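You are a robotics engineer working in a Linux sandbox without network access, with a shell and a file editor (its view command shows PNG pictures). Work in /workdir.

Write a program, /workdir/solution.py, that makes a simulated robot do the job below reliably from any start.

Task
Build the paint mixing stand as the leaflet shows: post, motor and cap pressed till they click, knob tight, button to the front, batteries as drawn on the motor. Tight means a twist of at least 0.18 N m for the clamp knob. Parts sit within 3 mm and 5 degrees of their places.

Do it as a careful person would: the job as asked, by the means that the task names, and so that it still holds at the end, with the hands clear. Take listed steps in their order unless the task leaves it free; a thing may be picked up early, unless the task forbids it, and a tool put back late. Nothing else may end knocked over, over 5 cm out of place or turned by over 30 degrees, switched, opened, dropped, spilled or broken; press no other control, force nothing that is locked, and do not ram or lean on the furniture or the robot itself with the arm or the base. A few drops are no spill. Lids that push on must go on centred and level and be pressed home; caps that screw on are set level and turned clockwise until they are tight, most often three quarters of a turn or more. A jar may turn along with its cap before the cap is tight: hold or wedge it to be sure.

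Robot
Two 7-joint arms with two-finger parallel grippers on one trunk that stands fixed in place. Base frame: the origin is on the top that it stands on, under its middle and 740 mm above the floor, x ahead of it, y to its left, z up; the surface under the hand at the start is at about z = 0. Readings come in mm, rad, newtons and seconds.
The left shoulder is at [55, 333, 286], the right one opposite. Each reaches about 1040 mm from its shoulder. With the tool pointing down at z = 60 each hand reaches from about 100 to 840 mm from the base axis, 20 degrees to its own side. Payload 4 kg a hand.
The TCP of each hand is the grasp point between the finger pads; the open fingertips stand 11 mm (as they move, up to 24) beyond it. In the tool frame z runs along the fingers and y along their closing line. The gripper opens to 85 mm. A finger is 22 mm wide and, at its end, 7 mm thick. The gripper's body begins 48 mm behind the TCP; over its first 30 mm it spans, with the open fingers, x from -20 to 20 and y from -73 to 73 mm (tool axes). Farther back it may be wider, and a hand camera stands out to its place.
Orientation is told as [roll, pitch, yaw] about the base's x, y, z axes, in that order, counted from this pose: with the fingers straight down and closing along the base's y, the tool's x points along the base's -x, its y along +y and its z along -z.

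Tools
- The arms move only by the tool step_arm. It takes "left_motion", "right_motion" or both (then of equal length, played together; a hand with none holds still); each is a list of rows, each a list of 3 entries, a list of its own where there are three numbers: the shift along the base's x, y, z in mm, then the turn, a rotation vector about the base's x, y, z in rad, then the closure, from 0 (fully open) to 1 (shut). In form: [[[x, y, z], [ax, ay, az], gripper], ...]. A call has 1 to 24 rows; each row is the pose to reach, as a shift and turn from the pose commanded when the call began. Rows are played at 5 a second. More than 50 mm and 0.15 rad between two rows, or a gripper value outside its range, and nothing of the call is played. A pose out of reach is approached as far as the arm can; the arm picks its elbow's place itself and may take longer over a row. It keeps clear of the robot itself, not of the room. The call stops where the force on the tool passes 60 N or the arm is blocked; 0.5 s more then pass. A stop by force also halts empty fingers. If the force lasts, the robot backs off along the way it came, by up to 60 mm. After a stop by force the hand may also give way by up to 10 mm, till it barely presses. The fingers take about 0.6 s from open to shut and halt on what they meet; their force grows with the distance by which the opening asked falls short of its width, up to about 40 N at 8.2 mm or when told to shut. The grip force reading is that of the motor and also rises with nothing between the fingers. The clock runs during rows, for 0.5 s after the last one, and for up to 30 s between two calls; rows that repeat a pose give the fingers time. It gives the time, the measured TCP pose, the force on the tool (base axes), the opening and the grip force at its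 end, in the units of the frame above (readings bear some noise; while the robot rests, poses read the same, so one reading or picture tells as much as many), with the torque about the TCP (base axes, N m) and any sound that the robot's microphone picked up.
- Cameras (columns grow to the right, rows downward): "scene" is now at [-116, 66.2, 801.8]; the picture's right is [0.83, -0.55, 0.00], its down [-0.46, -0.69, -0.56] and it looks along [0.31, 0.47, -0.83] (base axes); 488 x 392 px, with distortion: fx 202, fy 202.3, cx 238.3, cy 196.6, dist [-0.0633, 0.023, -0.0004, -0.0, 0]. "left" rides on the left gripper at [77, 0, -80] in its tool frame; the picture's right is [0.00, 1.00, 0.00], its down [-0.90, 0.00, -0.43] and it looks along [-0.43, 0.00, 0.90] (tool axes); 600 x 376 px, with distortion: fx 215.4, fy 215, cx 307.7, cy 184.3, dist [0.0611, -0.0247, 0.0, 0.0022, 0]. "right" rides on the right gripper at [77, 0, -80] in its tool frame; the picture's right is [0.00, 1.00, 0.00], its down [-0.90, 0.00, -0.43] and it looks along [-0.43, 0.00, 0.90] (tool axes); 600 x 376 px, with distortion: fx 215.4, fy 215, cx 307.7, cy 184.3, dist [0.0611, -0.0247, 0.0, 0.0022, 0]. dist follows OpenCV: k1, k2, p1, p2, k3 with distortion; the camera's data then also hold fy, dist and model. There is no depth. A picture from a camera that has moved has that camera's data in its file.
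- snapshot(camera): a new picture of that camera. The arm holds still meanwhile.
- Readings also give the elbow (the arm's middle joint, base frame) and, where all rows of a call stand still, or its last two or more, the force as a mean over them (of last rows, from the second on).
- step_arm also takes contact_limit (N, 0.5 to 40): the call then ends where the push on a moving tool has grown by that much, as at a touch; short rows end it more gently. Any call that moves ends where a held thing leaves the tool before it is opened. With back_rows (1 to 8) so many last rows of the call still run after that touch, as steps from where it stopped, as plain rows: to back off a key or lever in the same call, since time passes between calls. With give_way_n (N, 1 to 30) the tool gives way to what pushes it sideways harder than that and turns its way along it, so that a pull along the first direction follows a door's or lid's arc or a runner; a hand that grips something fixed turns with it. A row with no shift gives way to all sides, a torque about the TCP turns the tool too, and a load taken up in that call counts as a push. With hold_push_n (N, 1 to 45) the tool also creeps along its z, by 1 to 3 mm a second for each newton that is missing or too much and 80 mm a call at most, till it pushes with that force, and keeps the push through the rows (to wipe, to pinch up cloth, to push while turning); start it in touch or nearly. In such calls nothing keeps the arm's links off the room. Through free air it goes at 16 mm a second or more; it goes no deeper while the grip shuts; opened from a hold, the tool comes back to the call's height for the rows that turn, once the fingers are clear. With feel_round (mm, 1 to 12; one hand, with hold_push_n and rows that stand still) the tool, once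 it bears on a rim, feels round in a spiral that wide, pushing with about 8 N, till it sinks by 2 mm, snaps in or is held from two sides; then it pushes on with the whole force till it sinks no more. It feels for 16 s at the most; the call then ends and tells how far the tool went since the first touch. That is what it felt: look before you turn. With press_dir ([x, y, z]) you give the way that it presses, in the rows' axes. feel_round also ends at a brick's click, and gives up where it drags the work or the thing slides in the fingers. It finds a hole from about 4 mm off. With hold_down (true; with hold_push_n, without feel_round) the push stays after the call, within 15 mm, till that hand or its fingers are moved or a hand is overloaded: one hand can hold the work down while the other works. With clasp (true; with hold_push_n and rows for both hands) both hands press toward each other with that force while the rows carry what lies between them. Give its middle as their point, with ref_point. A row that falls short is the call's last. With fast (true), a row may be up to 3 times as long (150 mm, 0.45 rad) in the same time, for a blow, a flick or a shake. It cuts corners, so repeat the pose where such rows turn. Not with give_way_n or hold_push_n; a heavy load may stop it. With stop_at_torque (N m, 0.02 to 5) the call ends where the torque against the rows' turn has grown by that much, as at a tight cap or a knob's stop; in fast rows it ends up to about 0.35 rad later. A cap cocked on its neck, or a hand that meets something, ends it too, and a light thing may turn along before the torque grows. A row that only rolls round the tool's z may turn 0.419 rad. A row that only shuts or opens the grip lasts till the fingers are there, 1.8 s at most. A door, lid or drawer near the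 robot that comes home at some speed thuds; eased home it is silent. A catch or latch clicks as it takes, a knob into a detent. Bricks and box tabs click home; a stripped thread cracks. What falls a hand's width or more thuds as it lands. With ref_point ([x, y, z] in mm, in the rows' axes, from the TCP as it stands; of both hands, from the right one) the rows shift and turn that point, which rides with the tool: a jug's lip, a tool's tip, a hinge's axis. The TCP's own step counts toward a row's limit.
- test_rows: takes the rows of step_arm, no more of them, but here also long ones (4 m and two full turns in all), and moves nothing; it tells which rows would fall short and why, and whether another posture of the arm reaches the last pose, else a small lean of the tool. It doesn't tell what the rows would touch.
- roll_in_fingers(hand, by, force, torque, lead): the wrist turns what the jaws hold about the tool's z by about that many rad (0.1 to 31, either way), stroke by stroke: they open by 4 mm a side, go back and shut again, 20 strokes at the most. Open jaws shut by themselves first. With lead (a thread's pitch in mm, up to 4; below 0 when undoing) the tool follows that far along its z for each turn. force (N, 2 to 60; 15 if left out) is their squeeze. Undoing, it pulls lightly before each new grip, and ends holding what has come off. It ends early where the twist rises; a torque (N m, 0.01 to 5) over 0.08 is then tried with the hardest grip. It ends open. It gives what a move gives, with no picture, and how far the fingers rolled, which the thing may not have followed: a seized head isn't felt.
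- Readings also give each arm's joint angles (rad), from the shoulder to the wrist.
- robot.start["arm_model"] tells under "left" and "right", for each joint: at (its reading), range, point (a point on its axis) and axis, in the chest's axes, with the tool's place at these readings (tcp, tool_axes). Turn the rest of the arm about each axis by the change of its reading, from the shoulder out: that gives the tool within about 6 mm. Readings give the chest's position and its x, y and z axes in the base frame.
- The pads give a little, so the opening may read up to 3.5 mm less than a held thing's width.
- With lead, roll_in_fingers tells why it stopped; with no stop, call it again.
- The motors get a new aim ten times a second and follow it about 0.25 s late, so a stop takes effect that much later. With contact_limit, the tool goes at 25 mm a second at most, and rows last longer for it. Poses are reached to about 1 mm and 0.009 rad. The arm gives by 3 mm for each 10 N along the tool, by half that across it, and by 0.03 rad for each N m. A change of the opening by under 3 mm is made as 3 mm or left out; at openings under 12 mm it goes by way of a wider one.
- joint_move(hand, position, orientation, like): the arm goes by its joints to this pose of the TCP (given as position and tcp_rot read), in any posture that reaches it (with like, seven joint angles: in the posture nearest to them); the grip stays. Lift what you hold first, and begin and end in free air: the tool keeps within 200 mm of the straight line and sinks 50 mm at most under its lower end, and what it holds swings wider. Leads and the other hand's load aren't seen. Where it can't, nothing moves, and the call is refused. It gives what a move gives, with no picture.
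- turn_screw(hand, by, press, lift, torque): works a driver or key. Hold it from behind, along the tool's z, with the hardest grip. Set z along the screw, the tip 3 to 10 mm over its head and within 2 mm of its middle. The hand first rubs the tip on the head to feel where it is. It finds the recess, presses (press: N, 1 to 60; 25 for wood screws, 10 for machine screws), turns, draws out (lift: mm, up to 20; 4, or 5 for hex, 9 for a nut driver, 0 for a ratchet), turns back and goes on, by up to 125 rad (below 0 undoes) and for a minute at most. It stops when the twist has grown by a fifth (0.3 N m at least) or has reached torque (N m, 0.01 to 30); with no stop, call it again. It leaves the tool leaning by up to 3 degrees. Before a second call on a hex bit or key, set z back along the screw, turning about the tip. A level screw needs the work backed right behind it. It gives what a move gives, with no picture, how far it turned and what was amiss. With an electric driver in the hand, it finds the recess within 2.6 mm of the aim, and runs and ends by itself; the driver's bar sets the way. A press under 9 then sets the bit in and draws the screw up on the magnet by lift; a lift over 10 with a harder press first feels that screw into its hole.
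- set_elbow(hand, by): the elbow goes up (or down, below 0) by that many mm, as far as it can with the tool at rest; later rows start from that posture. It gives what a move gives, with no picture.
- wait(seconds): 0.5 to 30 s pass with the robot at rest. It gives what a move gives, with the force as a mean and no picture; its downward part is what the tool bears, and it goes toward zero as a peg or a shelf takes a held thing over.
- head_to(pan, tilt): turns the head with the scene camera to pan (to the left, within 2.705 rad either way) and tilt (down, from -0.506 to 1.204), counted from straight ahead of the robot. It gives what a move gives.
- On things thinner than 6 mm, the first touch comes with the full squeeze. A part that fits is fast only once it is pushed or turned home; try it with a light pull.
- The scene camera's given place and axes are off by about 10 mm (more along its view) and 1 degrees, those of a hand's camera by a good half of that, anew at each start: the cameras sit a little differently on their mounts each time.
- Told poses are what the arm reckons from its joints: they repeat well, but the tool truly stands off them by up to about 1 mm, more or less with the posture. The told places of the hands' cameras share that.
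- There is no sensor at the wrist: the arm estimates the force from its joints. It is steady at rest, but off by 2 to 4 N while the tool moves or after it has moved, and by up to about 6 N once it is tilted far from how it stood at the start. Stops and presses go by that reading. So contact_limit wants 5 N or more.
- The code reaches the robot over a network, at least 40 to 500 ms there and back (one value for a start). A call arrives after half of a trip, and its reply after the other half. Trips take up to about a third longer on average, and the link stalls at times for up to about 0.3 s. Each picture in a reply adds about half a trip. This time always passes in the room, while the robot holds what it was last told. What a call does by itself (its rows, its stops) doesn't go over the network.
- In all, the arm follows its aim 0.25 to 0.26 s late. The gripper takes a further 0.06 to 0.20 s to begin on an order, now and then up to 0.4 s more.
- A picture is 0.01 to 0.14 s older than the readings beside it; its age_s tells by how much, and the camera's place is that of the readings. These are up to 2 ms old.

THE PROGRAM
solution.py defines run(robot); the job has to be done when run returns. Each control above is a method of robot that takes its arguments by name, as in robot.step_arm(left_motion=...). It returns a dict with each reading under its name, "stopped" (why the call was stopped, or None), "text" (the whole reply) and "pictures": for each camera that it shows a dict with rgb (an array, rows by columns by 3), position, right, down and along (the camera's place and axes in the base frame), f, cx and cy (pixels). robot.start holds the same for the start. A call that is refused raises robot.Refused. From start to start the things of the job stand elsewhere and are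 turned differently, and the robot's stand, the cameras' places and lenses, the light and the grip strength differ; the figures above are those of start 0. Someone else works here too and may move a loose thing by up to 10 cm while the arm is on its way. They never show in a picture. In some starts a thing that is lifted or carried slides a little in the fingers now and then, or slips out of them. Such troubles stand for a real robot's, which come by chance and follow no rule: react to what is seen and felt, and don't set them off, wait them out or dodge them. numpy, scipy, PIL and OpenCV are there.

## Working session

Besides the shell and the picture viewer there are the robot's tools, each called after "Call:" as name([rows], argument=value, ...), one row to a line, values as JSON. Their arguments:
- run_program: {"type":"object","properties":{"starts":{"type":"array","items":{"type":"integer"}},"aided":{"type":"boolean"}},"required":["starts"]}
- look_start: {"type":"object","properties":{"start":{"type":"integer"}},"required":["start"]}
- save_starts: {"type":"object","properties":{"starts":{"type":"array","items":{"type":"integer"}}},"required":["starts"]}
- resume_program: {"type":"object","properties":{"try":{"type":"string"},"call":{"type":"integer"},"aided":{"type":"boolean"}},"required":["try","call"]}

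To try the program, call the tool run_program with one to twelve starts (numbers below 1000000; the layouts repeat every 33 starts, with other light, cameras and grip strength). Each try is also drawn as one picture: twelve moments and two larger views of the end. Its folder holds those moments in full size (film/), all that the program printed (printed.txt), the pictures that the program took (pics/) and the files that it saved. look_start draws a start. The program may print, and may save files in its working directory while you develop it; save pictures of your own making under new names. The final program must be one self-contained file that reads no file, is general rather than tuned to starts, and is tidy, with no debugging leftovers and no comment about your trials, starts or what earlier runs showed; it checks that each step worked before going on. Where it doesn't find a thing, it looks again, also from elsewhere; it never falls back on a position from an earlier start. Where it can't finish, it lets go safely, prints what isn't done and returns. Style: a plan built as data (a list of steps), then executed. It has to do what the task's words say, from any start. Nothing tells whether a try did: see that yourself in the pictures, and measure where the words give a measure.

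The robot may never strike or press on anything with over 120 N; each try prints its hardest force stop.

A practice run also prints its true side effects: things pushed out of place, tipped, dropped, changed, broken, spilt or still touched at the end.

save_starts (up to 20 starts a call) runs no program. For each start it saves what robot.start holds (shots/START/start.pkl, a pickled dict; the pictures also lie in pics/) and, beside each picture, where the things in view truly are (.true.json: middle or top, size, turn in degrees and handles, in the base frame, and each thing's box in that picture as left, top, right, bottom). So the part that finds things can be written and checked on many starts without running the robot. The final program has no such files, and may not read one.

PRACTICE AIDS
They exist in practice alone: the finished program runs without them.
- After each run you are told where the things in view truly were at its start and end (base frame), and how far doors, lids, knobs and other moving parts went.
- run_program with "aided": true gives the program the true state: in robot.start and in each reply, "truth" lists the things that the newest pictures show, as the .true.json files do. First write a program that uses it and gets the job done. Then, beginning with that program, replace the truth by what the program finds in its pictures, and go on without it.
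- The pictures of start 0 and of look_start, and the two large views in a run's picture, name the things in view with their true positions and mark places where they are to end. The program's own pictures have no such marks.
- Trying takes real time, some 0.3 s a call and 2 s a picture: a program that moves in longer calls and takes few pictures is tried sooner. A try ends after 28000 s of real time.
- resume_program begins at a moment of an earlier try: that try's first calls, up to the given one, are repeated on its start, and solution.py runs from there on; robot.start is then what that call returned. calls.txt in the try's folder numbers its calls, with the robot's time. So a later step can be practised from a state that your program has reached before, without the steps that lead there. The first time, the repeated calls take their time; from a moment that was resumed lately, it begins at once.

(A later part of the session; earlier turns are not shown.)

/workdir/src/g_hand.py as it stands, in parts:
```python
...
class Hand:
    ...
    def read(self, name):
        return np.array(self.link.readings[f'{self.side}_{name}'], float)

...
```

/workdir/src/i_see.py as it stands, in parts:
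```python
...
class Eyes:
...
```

```bash
cd /workdir && cat src/y_job.py dev/aided.py dev/truth.py dev/mk.sh dev/fake.py dev/off.py dev/sh.py
```

```text
# ----------------------------------------------------------------------------
# The job
# ----------------------------------------------------------------------------

@dataclass
class Step:
    """A part, and its seat on the part of an earlier step. Entry is how far over the seat it first meets a rim."""
    name: str
    kind: Kind
    parent: str
    seat: np.ndarray
    entry: float
    push: float = 0.0
    finish: str = ''


PLAN = [
    Step('post', POST, 'base', shift(-60, 0, 18), entry=30, push=22, finish='click'),
    Step('beaker', BEAKER, 'base', shift(40, 0, 18), entry=8),
    Step('arm', ARM, 'base', shift(-9.7, 0, 128), entry=26),
    Step('knob', KNOB, 'post', shift(0, 0, 130.3), entry=6, push=5, finish='tighten'),
    Step('whisk', WHISK, 'arm', shift(49.5, 0, -97.5), entry=118),
    Step('motor', MOTOR, 'arm', shift(49.5, 0, 14.3), entry=30, push=22, finish='click'),
    Step('left battery', BATTERY, 'motor', shift(-9, 0, 70), entry=32),
    Step('right battery', BATTERY, 'motor', shift(9, 0, 118.3) @ INVERTED, entry=32),
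    Step('cap', CAP, 'motor', shift(0, 0, 93.8), entry=24, push=22, finish='click'),
]

SURVEY = {'right': [(515, -150, 180), (515, 70, 180), (300, -130, 90), (150, -50, 180), (230, -130, 0), (230, 110, 0)],
          'left': [(130, 580, 200), (515, 540, 180), (515, 300, 180), (170, 130, 200), (330, 380, 90), (330, 300, 270),
                   (230, 560, 330)]}
SURVEY_HEIGHT = 320
ATTEMPTS = 5


class Job:
    def __init__(self, robot):
        self.link = Link(robot)
        self.hands = [Hand(self.link, 'left'), Hand(self.link, 'right')]
        self.eyes = Eyes(self.link, self.hands)
        self.world = World([], Clutter.unknown())
        self.built = {}

    # Getting about

    def other(self, hand):
        return self.hands[1 - self.hands.index(hand)]

    def reach(self, hand):
        return Reach(hand, self.other(hand), self.world.without(hand.load))

    def park(self, hand):
        goal = hand.chain.forward(parked(hand)[None])[0][0]
        if gap(hand.tool, goal)[0] > 30:
            other = self.other(hand)
            self.go_by(Reach(hand, other, self.world, other.joints), goal, FULL_OPENING)

    def travel(self, hand, goal, opening=None):
        self.park(self.other(hand))
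        self.go_by(self.reach(hand), goal, hand.asked if opening is None else opening)

    def go_by(self, reach, goal, opening):
        hand = reach.hand
        load = hand.load and (hand.load.kind, hand.grasp)
        widest = max(opening, hand.opening)
        self.straighten(reach, widest, load)
        legs = reach.path(hand.aim, goal, widest, load, hand.joints[6])
        if legs is None:
            raise Setback(f'the {hand.side} hand has no clear path')
        pace = 0.5 if load and load[0].level else 1.0
        if opening != hand.asked:
            self.expect_free(hand.follow(legs[:1], pace))
            hand.asked, legs = opening, legs[1:]
        self.expect_free(hand.follow(legs, pace))
        self.straighten(reach, widest, load)
        if gap(hand.tool, goal)[0] > 3 or gap(hand.tool, goal)[1] > 1.5:
            self.expect_free(hand.go(goal, 0.5))
        if gap(hand.tool, goal)[0] > 8:
            raise Setback(f'the {hand.side} hand fell short')

    @staticmethod
    def straighten(reach, opening, load):
        """Brings the arm back into its usual posture where it has drifted from it and there is room to."""
        hand = reach.hand
        q = hand.chain.postures(hand.aim[None])[0][0]
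        if abs(hand.joints[2]) < 0.45 or hand.chain.slack(q[None])[0] < 0 or (load and load[0].level):
            return
        way = np.linspace(hand.joints, q, 16)
        if reach.room(hand.chain.forward(way)[0], way, opening, load, 30).min() > 25:
            turned = Rotation.from_matrix(hand.aim[:3, :3] @ TOOL_DOWN).as_euler('xyz')
            with contextlib.suppress(Setback):
                hand.command('joint_move', position=hand.aim[:3, 3].tolist(), orientation=turned.tolist(), like=q.tolist())

    @staticmethod
    def expect_free(stopped):
        if stopped:
            raise Setback(f'a move was stopped: {stopped}')

    def look_at(self, hand, point, distance, earlier=()):
        """A picture of a point, from a side as unlike the earlier views as the hand can reach."""
        tools, sights = vantages(point, distance)
        reach = self.reach(hand)
        q, slack = reach.slack(tools)
        merit = np.where((slack > 0.2) & (reach.room(tools, q, FULL_OPENING, enough=25) > 20), 0.0, -np.inf)
        merit -= 0.08 * np.abs(q - hand.joints).max(1)
        for view in earlier:
            merit -= 0.25 / (0.1 + np.linalg.norm(sights - unit(point - view.camera[:3, 3]), axis=1))
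            merit -= 0.3 * np.maximum(tools[:, :3, 1] @ view.camera[:3, 0], 0)
        for k in np.argsort(-merit)[:min(3, np.isfinite(merit).sum())]:
            if reach.path(hand.aim, tools[k], FULL_OPENING, None, hand.joints[6]):
                self.travel(hand, tools[k], FULL_OPENING)
                return self.eyes.snap(hand)
        return None

    # Finding the kit

    def survey(self):
        views = []
        for hand in self.hands[::-1]:
            for x, y, yaw in SURVEY[hand.side]:
                self.travel(hand, tool_pose((x, y, SURVEY_HEIGHT), yaw), FULL_OPENING)
                views.append(self.eyes.snap(hand))
        self.world = self.eyes.read_table(views)
        base = self.built['base'] = next(thing for thing in self.world.things if thing.kind is BASE)
        base.fitted = True
        for hand in self.hands:
            mine = []
            for _ in range(3):
                mine += filter(None, [self.look_at(hand, base.middle, 270, mine)])
            views += mine
        print('calibrated', self.eyes.calibrate(views, self.world.things), self.eyes.mounts)

    # Carrying

    def refit(self, view, thing, sigma, reaches):
        before = thing.pose
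        thing.pose, support = self.eyes.measure(thing, [view], self.world.things, sigma, reaches)
        report('SEE', view, thing, before, support)

    def refit_load(self, hand, view):
        before = view.tool @ hand.grasp
        hand.grasp, support = self.eyes.measure_load(hand, view, self.world.things)
        hand.load.pose = view.tool @ hand.grasp
        report('HELD', view, hand.load, before, support)

    def take(self, carry, thing):
        hand, grip = carry.hand, carry.grip
        thing.pose = carry.pick.tool @ inverse(grip.tool)
        way_in = inverse(carry.pick.tool) @ carry.pick.stand_off
        self.travel(hand, carry.pick.stand_off, carry.pick.opening)
        self.refit(self.eyes.snap(hand), thing, on_table(2, 3), (5, 3, 2))
        self.expect_free(hand.go(thing.pose @ grip.tool @ blend(np.eye(4), way_in, 0.4)))
        self.refit(self.eyes.snap(hand), thing, on_table(1, 2), (3, 2, 2))
        self.expect_free(hand.go(thing.pose @ grip.tool, contact_limit=9))
        hand.open_to(grip.width - thing.kind.squeeze)
        if abs(hand.opening - grip.width) > 4:
            raise Setback(f'the grip on the {thing.kind.name} reads {hand.opening:.1f} mm')
        height = height_to_clear(self.world.without(thing), thing.kind, thing.pose)
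        hand.load, hand.grasp = thing, inverse(grip.tool)
        self.expect_free(hand.go(raised(hand.aim, height), 0.5))
        self.refit_load(hand, self.eyes.snap(hand))

    def release(self, hand, hold):
        thing, hand.load = hand.load, None
        thing.pose = hand.tool @ hand.grasp
        hand.open_to(hold.opening)
        self.expect_free(hand.go(hand.aim @ inverse(hold.tool) @ hold.stand_off, 0.6))

    def bring_over(self, hand, goal):
        height = height_to_clear(self.world.without(hand.load), hand.load.kind, goal)
        self.travel(hand, raised(goal, height) @ inverse(hand.grasp))

    def put_down(self, carry):
        hand, thing = carry.hand, carry.hand.load
        goal = carry.place.tool @ inverse(carry.grip.tool)
        self.bring_over(hand, goal)
        self.refit_load(hand, self.eyes.snap(hand))
        self.expect_free(hand.go(raised(goal, 6) @ inverse(hand.grasp), 0.5))
        hand.go(raised(goal, -1.5) @ inverse(hand.grasp), 0.04, contact_limit=5)
        self.release(hand, carry.place)
        thing.pose = goal
        self.refit(self.eyes.snap(hand), thing, on_table(3, 4), (6, 4, 2))

    def seat_of(self, step):
        return self.built[step.parent].pose @ step.seat

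    def insert(self, carry, step):
        hand, thing = carry.hand, carry.hand.load
        spin = inverse(self.seat_of(step)) @ carry.place.tool @ inverse(carry.grip.tool)

        def tool_at(height):
            return raised(self.seat_of(step) @ spin, height) @ inverse(hand.grasp)

        def proud():
            return hand.tool[2, 3] - tool_at(0)[2, 3]

        self.bring_over(hand, self.seat_of(step) @ spin)
        for height in (step.entry + 35, step.entry + 6):
            self.expect_free(hand.go(tool_at(height), 0.5))
            view = self.eyes.snap(hand)
            self.refit_load(hand, view)
            self.refit(view, self.built[step.parent], (1, 1, 0.3, 0.1, 0.1, 0.5), (3, 2, 2))
        self.expect_free(hand.go(tool_at(step.entry + 3), 0.2))
        heard = len(self.link.sounds)
        hand.go(tool_at(-2), 0.1, contact_limit=6)
        print('   proud', proud(), 'off', hand.tool[:2, 3] - tool_at(0)[:2, 3])
        self.refit_load(hand, self.eyes.snap(hand))
        if proud() > step.entry - 3 and step.finish != 'tighten':
            raise Setback('jam')
        if step.push:
            hand.press(step.push, 15)
            print('   proud', proud(), 'off', hand.tool[:2, 3] - tool_at(0)[:2, 3])
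            self.refit_load(hand, self.eyes.snap(hand))
        if step.finish == 'tighten':
            for _ in range(8):
                reply = hand.command('roll_in_fingers', by=8, force=20, torque=0.35, lead=1.0)
                if 'torque' in (reply['stopped'] or ''):
                    break
            hand.asked = hand.opening
        self.release(hand, carry.place)
        self.refit(self.eyes.snap(hand), thing, (1, 1, 2, 1, 1, 1), (4, 3, 2))

    def do(self, step):
        loose = [thing for thing in self.world.things if thing.kind is step.kind and not thing.fitted]
        thing = max(loose, key=lambda thing: thing.pose[2, 2] * self.seat_of(step)[2, 2])
        while True:
            carries = plan_carries(self.hands, self.world, thing, self.seat_of(step))
            print(step.name, [(c.hand.side, round(180 - lean(c.pick.tool)), round(180 - lean(c.place.tool)), round(c.merit, 1)) for c in carries])
            if not carries:
                raise Setback(f'there is no way to bring the {step.name} to its place')
            self.take(carries[0], thing)
            if len(carries) == 1:
                break
            self.put_down(carries[0])
        self.insert(carries[0], step)
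        thing.fitted = True
        self.built[step.name] = thing
import pickle, os, traceback, sys
np.set_printoptions(suppress=True,linewidth=200,precision=2)
_call=Link.call
def call(self,control,**a):
    r=_call(self,control,**a); self.n=getattr(self,'n',0)+1
    side=a.get('hand') or a.get('camera') or ('left' if 'left_motion' in a else 'right')
    opt={k:v for k,v in a.items() if 'motion' not in k and k not in('hand','camera','press_dir','position','orientation','like')}
    rows=a.get(side+'_motion')
    extra=[t[:(24 if t.startswith('stopped in') else 200)] for t in r['text'].split('\n') if t and not t.startswith(('time','left_','right_','chest','head','truth')) and 'joints allow' not in t]
    if control!='snapshot' and (VERBOSE or opt or r['stopped']):
        l=self.readings
        print(f"#{self.n} t{l['time']:.0f} {control} {side[0]} {len(rows) if rows else ''} {opt or ''}",np.array(l[side+'_position']),np.round(np.degrees(l[side+'_tcp_rot']),1),'F',np.array(l[side+'_ft_force']),'w',l[side+'_width'],l[side+'_finger_force'],*extra)
    return r
Link.call=call
SHOTS=[]
_snap=Eyes.snap
def snap(s,hand):
    v=_snap(s,hand);r=s.link.readings;d=dict(r['pictures'][hand.side]);d['hand']=hand.side
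    d['tag']=f"{s.link.n} {sys._getframe(1).f_code.co_name}"; d['tools']={h.side:h.tool for h in s.hands}; d['widths']={h.side:h.opening for h in s.hands}; d['joints']={h.side:h.joints for h in s.hands}
    d['truth']=v.truth=r.get('truth'); d['load']=hand.load and (hand.load.kind.name,hand.grasp);d['mounts']=dict(s.mounts)
    d['things']=[(t.kind.name,t.pose.copy(),t.fitted) for t in JOB.world.things];v.n=len(SHOTS)
    SHOTS.append(d); return v
Eyes.snap=snap
def vec(T): return np.r_[T[:3,3],np.degrees(Rotation.from_matrix(T[:3,:3]).as_rotvec())]
def report(what,view,thing,before,support):
    c=[t for t in view.truth or [] if NAMES.get(t['name']) is thing.kind];tr=''
    if c:
        t=min(c,key=lambda t:np.linalg.norm(t['centre']-thing.middle));tr=f"TRUE {t['centre']} {t['yaw']} {t['tilt']} {t['foot_top_z']}"
    print(f"   [{view.n}] {what} {thing.kind.name} {support:.2f} mid",thing.middle,f"yaw {heading(thing.pose):.1f} lean {lean(thing.pose):.1f} moved",thing.middle-apply(before,thing.kind.middle),np.degrees(rotation_between(before,thing.pose)),tr)
def read_table(s,views):
    ts=list({(t['name'],tuple(t['centre'])):t for v in views for t in v.truth}.values())
    w=World([Thing(NAMES[t['name']],true_pose(t)) for t in ts if t['name'] in NAMES],true_clutter(ts))
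    return w
if TRUTH: Eyes.read_table=read_table
KINDS={k.name:k for k in NAMES.values()}
def checkpoint(job,name):
    st=dict(n=job.link.n,things=[(t.kind.name,t.pose,t.fitted) for t in job.world.things],built={k:job.world.things.index(t) for k,t in job.built.items()},clutter=(job.world.clutter.heights,job.world.clutter.bare),asked=[h.asked for h in job.hands],model=job.link.readings['arm_model'],mounts=getattr(job.eyes,'mounts',None))
    pickle.dump(st,open(f'ck_{name}.pkl','wb')); print('CHECKPOINT',name,job.link.n)
def restore(robot,path):
    st=pickle.loads(__import__('zlib').decompress(__import__('base64').b64decode(path))); robot.start['arm_model']=st['model']
    job=Job(robot); job.link.n=st['n']; job.world=World([Thing(KINDS[k],T,f) for k,T,f in st['things']],Clutter(*st['clutter']))
    job.built={k:job.world.things[i] for k,i in st['built'].items()}
    for h,a in zip(job.hands,st['asked']): h.asked=a
    if st['mounts']: job.eyes.mounts=st['mounts']
    return job
def run(robot):
    global JOB
    try:
        JOB=job=restore(robot,RESUME) if RESUME else Job(robot)
        if not RESUME: job.survey()
        for step in PLAN[:LAST]:
            if step.name in job.built: continue
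            checkpoint(job,step.name.replace(' ','_')); job.do(step)
    except Exception: traceback.print_exc(file=__import__('sys').stdout)
    finally: pickle.dump(SHOTS,open('shots.pkl','wb'))
NAMES={'green mixing beaker':BEAKER,'mixer arm':ARM,'long whisk':WHISK,'red-tipped battery':BATTERY,'square post':POST,'clamp knob':KNOB,'mixer motor':MOTOR,'battery cap':CAP,'whisk holder':HOLDER,'mixer stand base':BASE}
def true_pose(t):
    k=NAMES[t['name']];h=t['size'][2] if k is not CAP else 24.5
    tilt=t['tilt']
    if k is MOTOR and 95<tilt<103: tilt=99.2
    if k is POST and 84<tilt<89: tilt=86.7
    T=shift(*t['centre'])@turn(Z,t['yaw'])@turn(X,tilt)@shift(0,-1.0*(k is MOTOR and 0),-h/2)
    if tilt==0 and t['foot_top_z'][0]<1.5: T[2,3]=0
    if k is MOTOR and tilt==99.2: T[2,3]=27.9
    if k is POST and tilt==86.7: T[2,3]=10.0
    return T
def true_clutter(ts):
    cells=Clutter.cells();H=np.zeros(cells.shape[:2]);bare=np.ones(H.shape,bool)
    base=[t for t in ts if t['name']=='mixer stand base'][0]
    bare&=(cells[...,1]<base['centre'][1]+280)&(cells[...,0]>-60)&(cells[...,1]>base['centre'][1]-420)
    for t in ts:
        if t['name'] in NAMES: continue
        T=shift(*t['centre'][:2])@turn(Z,t['yaw'])
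        p=apply(inverse(T),np.dstack([cells,0*H]))
        m=(np.abs(p[...,0])<t['size'][0]/2+5)&(np.abs(p[...,1])<t['size'][1]/2+5)
        top=t['foot_top_z'][1]+0*H
        if 'leaflet' in t['name']: top=np.minimum(top,15+(p[...,1]+t['size'][1]/2+5)*2.8)
        H[m]=np.maximum(H[m],top[m]);bare[m]=False
    bare&=cells[...,0]<470
    return Clutter(H,bare)
#!/bin/bash
# mk.sh "python settings" [extra file] [checkpoint]
cd /workdir; (cat src/[a-y]_*.py; echo "VERBOSE=False;RESUME=None;LAST=99;TRUTH=True"; echo "$1"; cat dev/truth.py dev/aided.py $2
[ -n "$3" ] && python -c "import zlib,base64;print('RESUME=',base64.b64encode(zlib.compress(open('$3','rb').read())))") > solution.py; true
import sys;sys.path[:0]=['dev']
exec(open('solution.py').read())
import json,time
from maps import things as raw_things
exec(open('dev/lay.py').read().split('raw_things\n',1)[1])
class Fake:
    class Refused(Exception): pass
    def __init__(s,n):
        s.start=pickle.load(open(f'shots/{n}/start.pkl','rb'));s.r={k:v for k,v in s.start.items()};s.r['stopped']=None;s.ts=layout(n)
        chest=pose(s.start['chest position']);s.ch={h:Chain(s.start['arm_model'][h],chest) for h in('left','right')}
        s.T={h:pose(s.r[h+'_position'],Rotation.from_euler('xyz',s.r[h+'_tcp_rot']).as_matrix()@TOOL_DOWN) for h in s.ch};s.r['text']='';s.worst=9
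    def track(s,h,T):
        q,ok=s.ch[h].solve(T[None],np.array([s.r[h+'_joint angles']]),8);s.T[h]=T
        room=np.minimum(q-s.ch[h].low,s.ch[h].high-q).min()
        if not ok[0] or room<0.0: print('!!! LIMIT',h,q,T[:3,3])
        s.r[h+'_joint angles']=q[0];s.r[h+'_position']=T[:3,3];s.r[h+'_tcp_rot']=Rotation.from_matrix(T[:3,:3]@TOOL_DOWN).as_euler('xyz')
    def step_arm(s,**a):
        h='left' if 'left_motion' in a else 'right';A=P=s.T[h];assert 0<len(a[h+'_motion'])<=24
        for d,w,g in a[h+'_motion']:
            T=pose(A[:3,3]+d,cv2.Rodrigues(np.array(w))[0]@A[:3,:3]);mm,dg=gap(P,T);assert mm<=50 and dg<=8.59,(mm,dg);P=T;s.track(h,T);s.r['time']+=0.2
        s.r['time']+=0.8;s.r[h+'_width']=max(85*(1-g),WIDTH.get(h,0));return dict(s.r)
    def joint_move(s,hand,position,orientation,like):
        s.r[hand+'_joint angles']=np.array(like);s.r['time']+=2;return dict(s.r)
    def roll_in_fingers(s,**a): return dict(s.r,stopped='torque')
    def snapshot(s,camera):
        d=dict(s.start['pictures'][camera]);C=s.T[camera]@CAMERA_MOUNT;d.update(position=C[:3,3],right=C[:3,0],down=C[:3,1],along=C[:3,2]);s.r['time']+=.5
        return dict(s.r,pictures={camera:d},truth=s.ts)
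WIDTH={}
_take=Job.take
def take(self,c,t): WIDTH[c.hand.side]=c.grip.width;_take(self,c,t)
Job.take=take
Job.refit=lambda *a:None;Job.refit_load=lambda *a:None;Eyes.calibrate=lambda *a:None;checkpoint=lambda *a:None
Link.call=lambda self,c,**a:(setattr(self,'n',getattr(self,'n',0)+1),_call(self,c,**a))[1]
for n in eval(sys.argv[1]):
    f=Fake(n);t0=time.time();SHOTS.clear();WIDTH.clear();run(f);print('START',n,'time',f.r['time'],'calls',JOB.link.n,'cpu',time.time()-t0,flush=True)
import os;os.environ['OMP_NUM_THREADS']=os.environ['OPENBLAS_NUM_THREADS']='1'
import sys,pickle,glob,json,time
sys.path[:0]=['dev']
from mont import mont
for f in sorted(glob.glob('/workdir/src/[a-y]_*.py')):
    exec(compile(open(f).read(),f,'exec'))
exec(open('dev/truth.py').read())
np.set_printoptions(suppress=True,linewidth=200,precision=2)
KINDS={k.name:k for k in NAMES.values()}
_st=pickle.load(open('shots/1/start.pkl','rb'))
CH={h:Chain(_st['arm_model'][h],pose(_st['chest position'])) for h in('left','right')}
def load(run):
    V=[]
    for i,d in enumerate(pickle.load(open(glob.glob(f'runs/{run}*')[0]+'/shots.pkl','rb'))):
        h=d['hand'];sp=np.concatenate([CH[k].spheres(np.array(d['joints'][k]),k!=h) for k in CH])
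        v=View(d,h,d['tools'][h],d['widths'][h],sp);v.tag=f"{i}:{d['tag']}";v.truth=d.get('truth');v.d=d;V.append(v)
    return V
def truth_things(V):
    ts=list({(t['name'],tuple(t['centre'])):t for v in V for t in v.truth}.values())
    return [Thing(NAMES[t['name']],true_pose(t)) for t in ts if t['name'] in NAMES]
def draw(view,items,k=4,pad=15,box=None,gain=1.4,lines=True,size=None,screens=None,mask=False):
    pts=[];
    for shape,T in items:
        m=mark_edges(view,view.camera,shape,T,2,screens,spacing=2.5)
        if m is not None:
            uv=view.project(apply(T,m.points))[0];pts.append((uv,match(m,uv,0.8)[1]))
    if not pts and box is None: return np.zeros((10,10,3),np.uint8)
    if box is None:
        a=np.concatenate([p[0] for p in pts]);box=[*np.maximum(a.min(0)-pad,0).astype(int),*(a.max(0)+pad).astype(int)]
    im=view.rgb[:,:,::-1].copy()
    if mask: im[view.blocked,2]+=50
    im=im[box[1]:box[3],box[0]:box[2]]
    if size: k=min(size/im.shape[0],size/im.shape[1])
    im=np.clip(255*(im/255.)**(1/gain),0,255).astype(np.uint8)
    im=cv2.resize(im,None,fx=k,fy=k,interpolation=cv2.INTER_CUBIC)
    if lines:
      for uv,t in pts:
        for p,q in zip((uv-box[:2]+0.5)*k-0.5,t): cv2.circle(im,(int(p[0]*16),int(p[1]*16)),14 if k>1.5 else 6,(0,255,255) if q>0.4 else (0,0,255),-1,cv2.LINE_AA,4)
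    im=np.ascontiguousarray(im[::-1,::-1]);cv2.putText(im,getattr(view,'tag',''),(2,12),0,0.4,(255,255,255),1)
    return im
def vec(T): return np.r_[T[:3,3],np.degrees(Rotation.from_matrix(T[:3,:3]).as_rotvec())]
def fitdims(build,dims,free,T,views,sigma,reaches=(5,3,2,2),vs=0.25,per_view=None,screens=None):
    dims=dict(dims);nf=len(free);nv=len(views)
    x=np.zeros(nf+6+3*nv);sc=np.r_[[5]*nf,sigma[:3],np.radians(sigma[3:]),[vs]*(3*nv)];d0=dict(dims)
    def dd(x): return {**d0,**{k:d0[k]+x[i] for i,k in enumerate(free)}}
    def TT(x,j): return shift(*x[nf+6+3*j:nf+9+3*j])@(per_view[j] if per_view else np.eye(4))@T@nudge(x[nf:nf+6])
    for reach in reaches:
        sh=build(**dd(x));M=[mark_edges(v,v.camera,sh,TT(x,j),reach,screens) for j,v in enumerate(views)]
        dE=[(build(**dd(x+np.eye(len(x))[i]*1e-3)).ends-sh.ends)/1e-3 for i in range(nf)];xl=x.copy()
        for spread in np.geomspace(0.7*reach,0.3*reach,5):
            H=np.diag(1/sc**2);g=-x/sc**2;sup=cnt=0
            for j,(v,m) in enumerate(zip(views,M)):
                if m is None: continue
                def f(x):
                    E=sh.ends[m.edge]+sum((x[i]-xl[i])*dE[i][m.edge] for i in range(nf))
                    return v.pixels(apply(inverse(v.camera)@TT(x,j),E[:,0]+m.along[:,None]*(E[:,1]-E[:,0])))
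                uv=f(x);off,tr=match(m,uv,spread);J=np.zeros((len(uv),len(x)))
                for i in list(range(nf+6))+[nf+6+3*j+k for k in range(3)]:
                    d=np.zeros(len(x));d[i]=1e-4;J[:,i]=np.einsum('ij,ij->i',f(x+d)-uv,m.normal)/1e-4
                w=m.weight*tr/0.25;H+=J.T@(J*w[:,None]);g+=J.T@(w*off);sup+=m.weight@match(m,uv,0.8)[1];cnt+=m.weight.sum()
            x=x+np.linalg.solve(H,g)
    s=np.sqrt(np.diag(np.linalg.inv(H)))
    print(' '.join(f'{k}={dd(x)[k]:.2f}({s[i]:.2f})' for i,k in enumerate(free)),'support %.2f'%(sup/cnt))
    P=T@nudge(x[nf:nf+6]);print('  pose',P[:3,3],'yaw %.2f lean %.2f'%(heading(P),lean(P)))
    return dd(x),P,[TT(x,j) for j in range(nv)]
import sys,pickle,cv2,numpy as np
sys.path.insert(0,'dev')
from mont import mont
# usage: sh.py run idx,idx,... cols scale [rot] [crop x0,y0,x1,y1]
S=pickle.load(open(sys.argv[1]+'/shots.pkl','rb'))
idx=[int(i) for i in sys.argv[2].split(',')] if sys.argv[2]!='all' else range(len(S))
ims=[]
for i in idx:
    im=np.ascontiguousarray(S[i]['rgb'][:,:,::-1])
    if len(sys.argv)>6:
        a=list(map(int,sys.argv[6].split(',')));im=im[a[1]:a[3],a[0]:a[2]]
    if len(sys.argv)>5 and sys.argv[5]=='1': im=im[::-1,::-1]
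    im=cv2.resize(im,None,fx=float(sys.argv[4]),fy=float(sys.argv[4]),interpolation=cv2.INTER_CUBIC)
    cv2.putText(im,f"{i} {S[i]['tag']}",(3,14),0,0.5,(0,255,255),1)
    ims.append(im)
mont(ims,'dev/m.png',int(sys.argv[3]))
```

```bash
cd /workdir && cat dev/cov.py dev/sv.txt dev/lay.py dev/maps.py dev/p1.py && python dev/sh.py runs/014_start13 0,1,2,3,4,5,6,7,8,9,10,11,12,13,16 3 1.0 && head -c 2500 dev/list.txt
```

```text
exec(open('dev/off.py').read())
S=eval(open('dev/sv.txt').read())
cells=Clutter.cells();P=np.dstack([cells,0*cells[...,0]+10]).reshape(-1,3);N=np.zeros(len(P));D=np.zeros((len(P),2));D2=np.zeros(len(P))
pic=_st['pictures']['left']
for h in S:
    o='left' if h=='right' else 'right'
    qo=CH[o].postures(tool_pose(PARKING[o],90)[None])[0][0]
    for p,yaw in S[h]:
        T=tool_pose(p,yaw,0);q,ok=CH[h].postures(T[None]);print(h,p,yaw,q[0],ok,CH[h].slack(q))
        v=View(pic,h,T,85,np.r_[CH[h].spheres(q[0],False),CH[o].spheres(qo)]).mount(np.eye(4),3)
        uv,seen=v.project(P);d=P-v.camera[:3,3]
        for t in np.linspace(0,.8,30): seen&=distance_to(TRUNK+SHOULDERS,P-t*d)>0
        seen&=np.hypot(d[:,0],d[:,1])<330
        N+=seen;u=d[:,:2]/-d[:,2:];D+=u*seen[:,None];D2+=(u**2).sum(1)*seen
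N=N.reshape(cells.shape[:2]);sp=np.sqrt(np.maximum(D2/np.maximum(N.ravel(),1)-((D/np.maximum(N.ravel(),1)[:,None])**2).sum(1),0)).reshape(N.shape)
for i in range(60,5,-3): print('%4d'%cells[i,0,0],''.join('%x'%min(int(n),15) for n in N[i,125:20:-2]),' ',''.join('%d'%min(int(n*10),9) for n in sp[i,125:20:-2]))
print(cells[0,125:20:-20,1])
{'right': [((515,-150,320),180),((300,-130,320),90),((230,-130,320),0),((230,110,320),0),((515,70,320),180),((150,-50,320),180)],
 'left': [((150,580,320),180),((515,540,320),180),((515,300,320),180),((170,130,320),200),((330,380,320),90),((330,300,320),270),((270,560,320),0)]}
exec(open('dev/off.py').read())
from maps import things as raw_things
def layout(s):
    ts=raw_things(s);names=[t['name'] for t in ts]
    sp=[t for t in ts if t['name']=='orange spinner arm'][0]
    by=sp['centre'][1]+364
    if 'mixer stand base' not in names: ts.append(dict(name='mixer stand base',centre=[295,by,24],size=[185,112,48],yaw=-90,tilt=0,foot_top_z=[0,48]))
    if 'mixer leaflet' not in names: ts.append(dict(name='mixer leaflet',centre=[569,by,133],size=[420,193,265],yaw=-90,tilt=0,foot_top_z=[0,265]))
    if 'spinner leaflet' not in names: ts.append(dict(name='spinner leaflet',centre=[569,by-564,133],size=[420,193,265],yaw=-90,tilt=0,foot_top_z=[0,265]))
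    return ts
def world_of(s):
    ts=layout(s)
    return World([Thing(NAMES[t['name']],true_pose(t)) for t in ts if t['name'] in NAMES],true_clutter(ts))
class Still:
    def __init__(s,n): s.start=pickle.load(open(f'shots/{n}/start.pkl','rb'))
import json,pickle,cv2,numpy as np,sys
sys.path.insert(0,'dev')
from mont import mont
def things(s):
    seen={}
    for c in ('scene','left','right'):
        for t in json.load(open(f'shots/{s}/pics/000_{c}.true.json'))['things']:
            seen[(t['name'],tuple(t['centre']))]=t
    return list(seen.values())
if __name__=='__main__':
  ims=[]
  for s in range(33):
    im=np.full((260,400,3),255,np.uint8);k=0.35
    P=lambda x,y:(int((780-y)*k),int((680-x)*k))
    for c,r in(((0,0),45),((60,330),46),((60,-330),46)): cv2.circle(im,P(*c),int(r*k),(150,150,150),-1)
    for t in things(s):
        n=t['name'];x,y,_=t['centre'];sx,sy,sz=t['size'];a=np.radians(t['yaw'])
        col={'green mixing beaker':(0,200,0),'mixer arm':(200,100,0),'square post':(0,0,255),'clamp knob':(0,0,0),'mixer motor':(0,140,255),'battery cap':(200,0,200),'red-tipped battery':(160,160,0),'mixer stand base':(60,60,60),'whisk holder':(0,120,160)}.get(n,(190,190,190))
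        if 60<t['tilt']<120: sx=sz
        R=np.array([[np.cos(a),-np.sin(a)],[np.sin(a),np.cos(a)]])
        pts=np.array([P(*(R@[u*sx/2,v*sy/2]+[x,y])) for u,v in((1,1),(1,-1),(-1,-1),(-1,1))])
        cv2.polylines(im,[pts],True,col,2 if col!=(190,190,190) else 1)
    cv2.putText(im,str(s),(3,18),0,0.7,(0,0,0),2);cv2.rectangle(im,(0,0),(399,259),(0,0,0),1)
    ims.append(im)
  mont(ims,'dev/m.png',5)
exec(open('dev/lay.py').read())
ST=[(POST,shift(-60,0,18)),(BEAKER,shift(40,0,18)),(ARM,shift(-9.7,0,128)),(KNOB,shift(-60,0,142.3)),(WHISK,shift(39.8,0,30.5)),(MOTOR,shift(39.8,0,142.3)),(BATTERY,shift(39.8-9,0,212)),(BATTERY,shift(39.8+9,0,262)@INVERTED),(CAP,shift(39.8,0,236))]
for s in eval(sys.argv[1]):
    w=world_of(s);link=Link(Still(s));hands=[Hand(link,'left'),Hand(link,'right')]
    B=[t for t in w.things if t.kind is BASE][0].pose;out=f'{s:2d}'
    t0=time.time()
    for k,rel in ST:
        c=[t for t in w.things if t.kind is k and not t.fitted]
        if k is BATTERY: c=[t for t in c if t.pose[2,2]*rel[2,2]>0]
        if not c: out+=f' | {k.name} ?';continue
        th=c[0];way=plan_carries(hands,w,th,B@rel)
        out+=f' | {k.name[:4]} '+(' '.join(f"{c.hand.side[0]}{180-lean(c.pick.tool):.0f}/{180-lean(c.place.tool):.0f}:{c.merit:.1f}" for c in way) or 'NONE!!')
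        th.pose=B@rel;th.fitted=True
    print(out,'%.0fs'%(time.time()-t0),flush=True)
0 [206.8, 781.2, 277.0] [376.2, 3.4, 295.9] [0.0, 0.0, 0.0] [0.0, 0.0, 0.0] [0.984, 0.976] [-0.0, 0.2, 285.8] [('scene', (392, 488), 202.0), ('right', (376, 600), 215.4), ('left', (376, 600), 215.4)]
1 [421.2, 185.0, 350.4] [429.3, -163.6, 307.9] [0.002, 0.004, 0.0] [0.0, 0.002, 0.0] [0.267, 1.079] [-0.0, 0.1, 285.8] [('scene', (392, 488), 235.0), ('right', (376, 600), 215.4), ('left', (376, 600), 215.4)]
2 [419.9, 187.0, 336.9] [430.2, -163.5, 328.1] [0.0, 0.002, 0.002] [0.0, 0.0, -0.002] [0.309, 1.201] [-0.1, 0.1, 285.8] [('scene', (392, 488), 227.4), ('right', (376, 600), 215.4), ('left', (376, 600), 215.4)]
3 [497.6, 218.6, 284.0] [442.6, -124.8, 306.2] [0.0, 0.0, 0.0] [0.0, 0.0, -0.002] [0.12, 1.176] [0.0, -0.2, 285.6] [('scene', (392, 488), 249.9), ('right', (376, 600), 215.4), ('left', (376, 600), 215.4)]
4 [443.2, 443.4, 350.4] [376.5, 6.9, 356.4] [0.0, 0.0, 0.0] [0.005, -0.002, -0.002] [0.449, 1.014] [-0.0, 0.0, 285.9] [('scene', (392, 488), 269.8), ('right', (376, 600), 215.4), ('left', (376, 600), 215.4)]
5 [62.4, 676.6, 359.7] [375.9, 6.0, 300.6] [0.0, 0.0, 0.0] [0.002, 0.002, -0.002] [0.942, 1.007] [0.1, 0.0, 285.9] [('scene', (392, 488), 247.6), ('right', (376, 600), 215.4), ('left', (376, 600), 215.4)]
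6 [499.8, 378.2, 326.5] [369.5, -72.9, 376.7] [0.0, -0.002, -0.002] [0.002, 0.0, -0.006] [0.251, 1.201] [0.1, -0.1, 285.8] [('scene', (392, 488), 246.6), ('right', (376, 600), 215.4), ('left', (376, 600), 215.4)]
7 [494.5, 225.3, 287.8] [443.0, -123.7, 290.6] [0.0, 0.0, 0.002] [0.0, 0.0, 0.0] [0.148, 1.201] [0.0, -0.1, 285.9] [('scene', (392, 488), 217.6), ('right', (376, 600), 215.4), ('left', (376, 600), 215.4)]
8 [436.9, 608.3, 305.2] [374.7, 34.6, 364.3] [0.0, 0.002, 0.001] [0.002, 0.002, -0.002] [0.686, 0.991] [0.2, -0.2, 285.7] [('scene', (392, 488), 256.1), ('right', (376, 600), 215.4), ('left', (376, 600), 215.4)]
9 [406.7, 214.5, 279.8] [490.8, -234.7, 304.9] [0.0, 0.0, 0.0] [0.002, -0.002, -0.005] [0.239, 1.161] [0.1, -0.1, 285.8] [('scene', (392, 488), 221.9), ('right', (376, 600), 215.4), ('left', (376, 600), 215.4)]
10 [494.3, 328.0, 296.8] [434.4, -151.8, 329.4] [-0.002, -0.002, 0.002] [0.0, -0.001, 0.0] [0.405, 1.201] [-0.2, 0.1, 285.8] [('scene', (392, 488), 221.0), ('right', (376, 600), 215.4), ('left', (376, 600), 215.4)]
11 [167.5, 662.9, 385.9] [375.6, 22.7, 345.3] [0.0, 0.0, 0.0] [0.0, 0.0, -0.002] [0.668, 1.045] [-0.1, 0.0, 285.9] [('scene', (392, 488), 249.2), ('right', (376, 600), 215.4), ('left', (376, 600), 215.4)]
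12
```

View /workdir/dev/m.png

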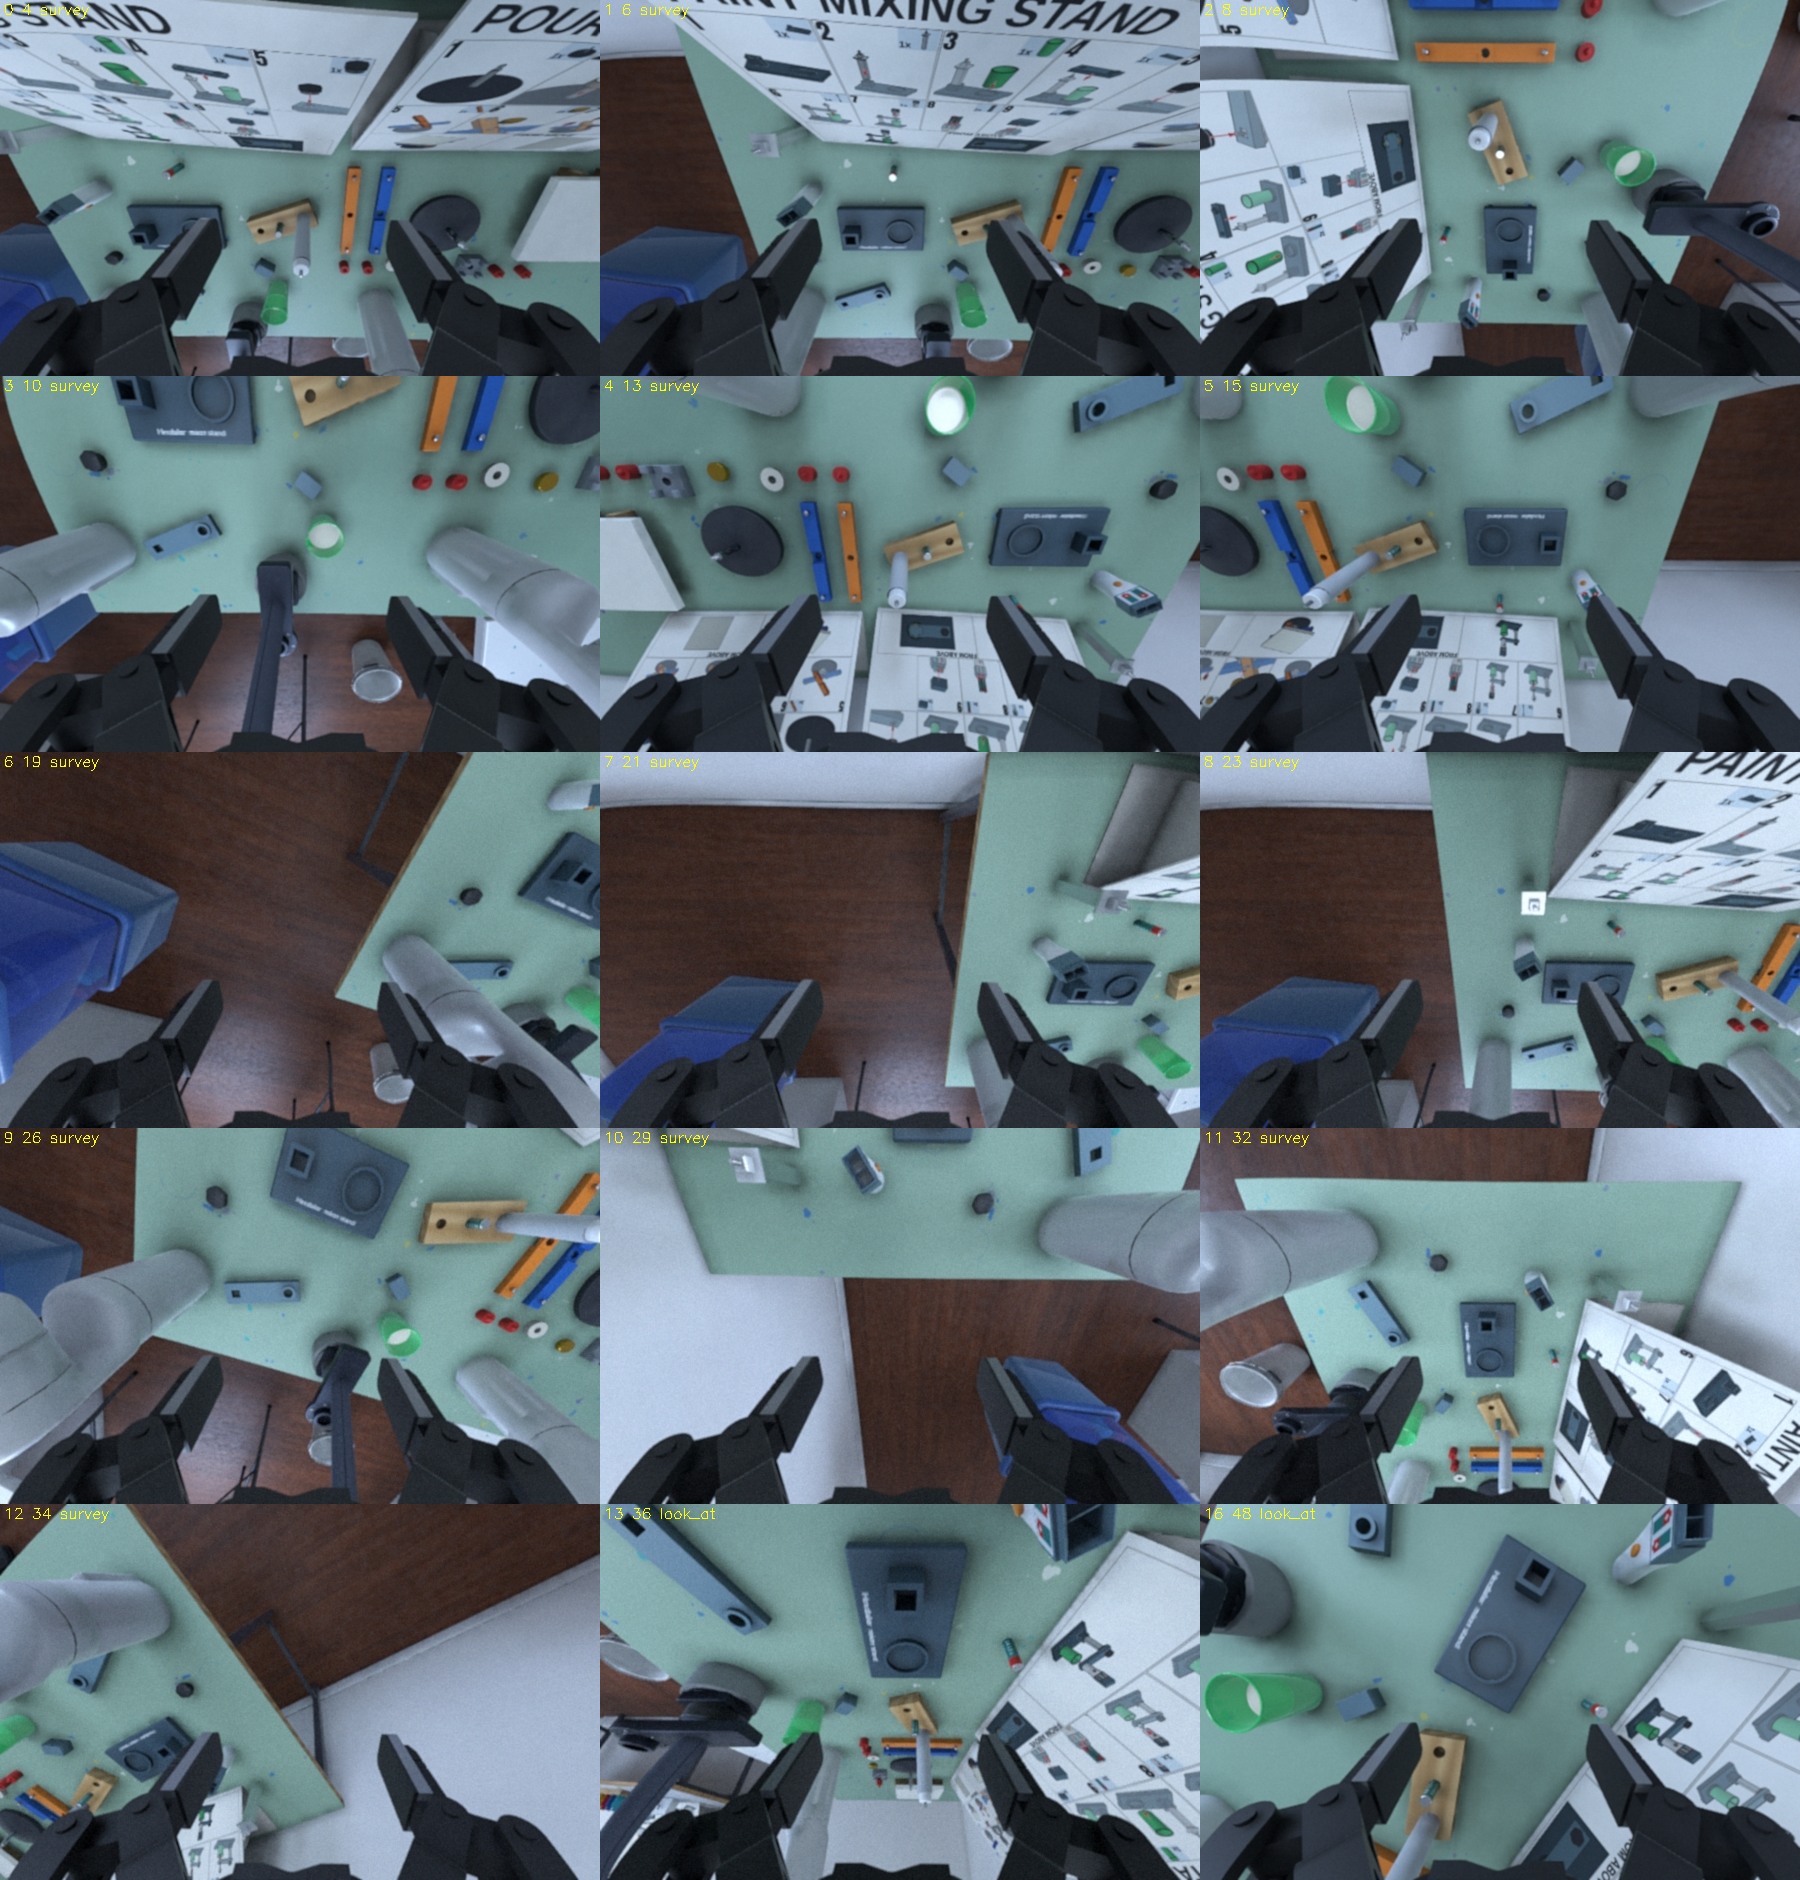

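```bash
cd /workdir && python - <<'E'
import re
s=open('src/y_job.py').read()
s=s.replace("""'left': [(130, 580, 200), (515, 540, 180),""","""'left': [(100, 560, 270), (130, 580, 200), (515, 540, 180),""")
open('src/y_job.py','w').write(s)
E
cat > dev/x0.py <<'E'
Eyes.calibrate=lambda *a:None
E
dev/mk.sh "LAST=0" dev/x0.py && python dev/fake.py "[0,5,13]" | tail; df -h /workdir | tail -1; du -sh runs
```

```text
       [0., 0., 0., 1.]])}
START 5 time 125.2000000000007 calls 56 cpu 1.4579243659973145
calibrated None {'left': array([[1., 0., 0., 0.],
       [0., 1., 0., 0.],
       [0., 0., 1., 0.],
       [0., 0., 0., 1.]]), 'right': array([[1., 0., 0., 0.],
       [0., 1., 0., 0.],
       [0., 0., 1., 0.],
       [0., 0., 0., 1.]])}
START 13 time 128.40000000000072 calls 56 cpu 1.5379343032836914
/dev/vda        252G  2.0G   80G   3% /
389M	runs
```

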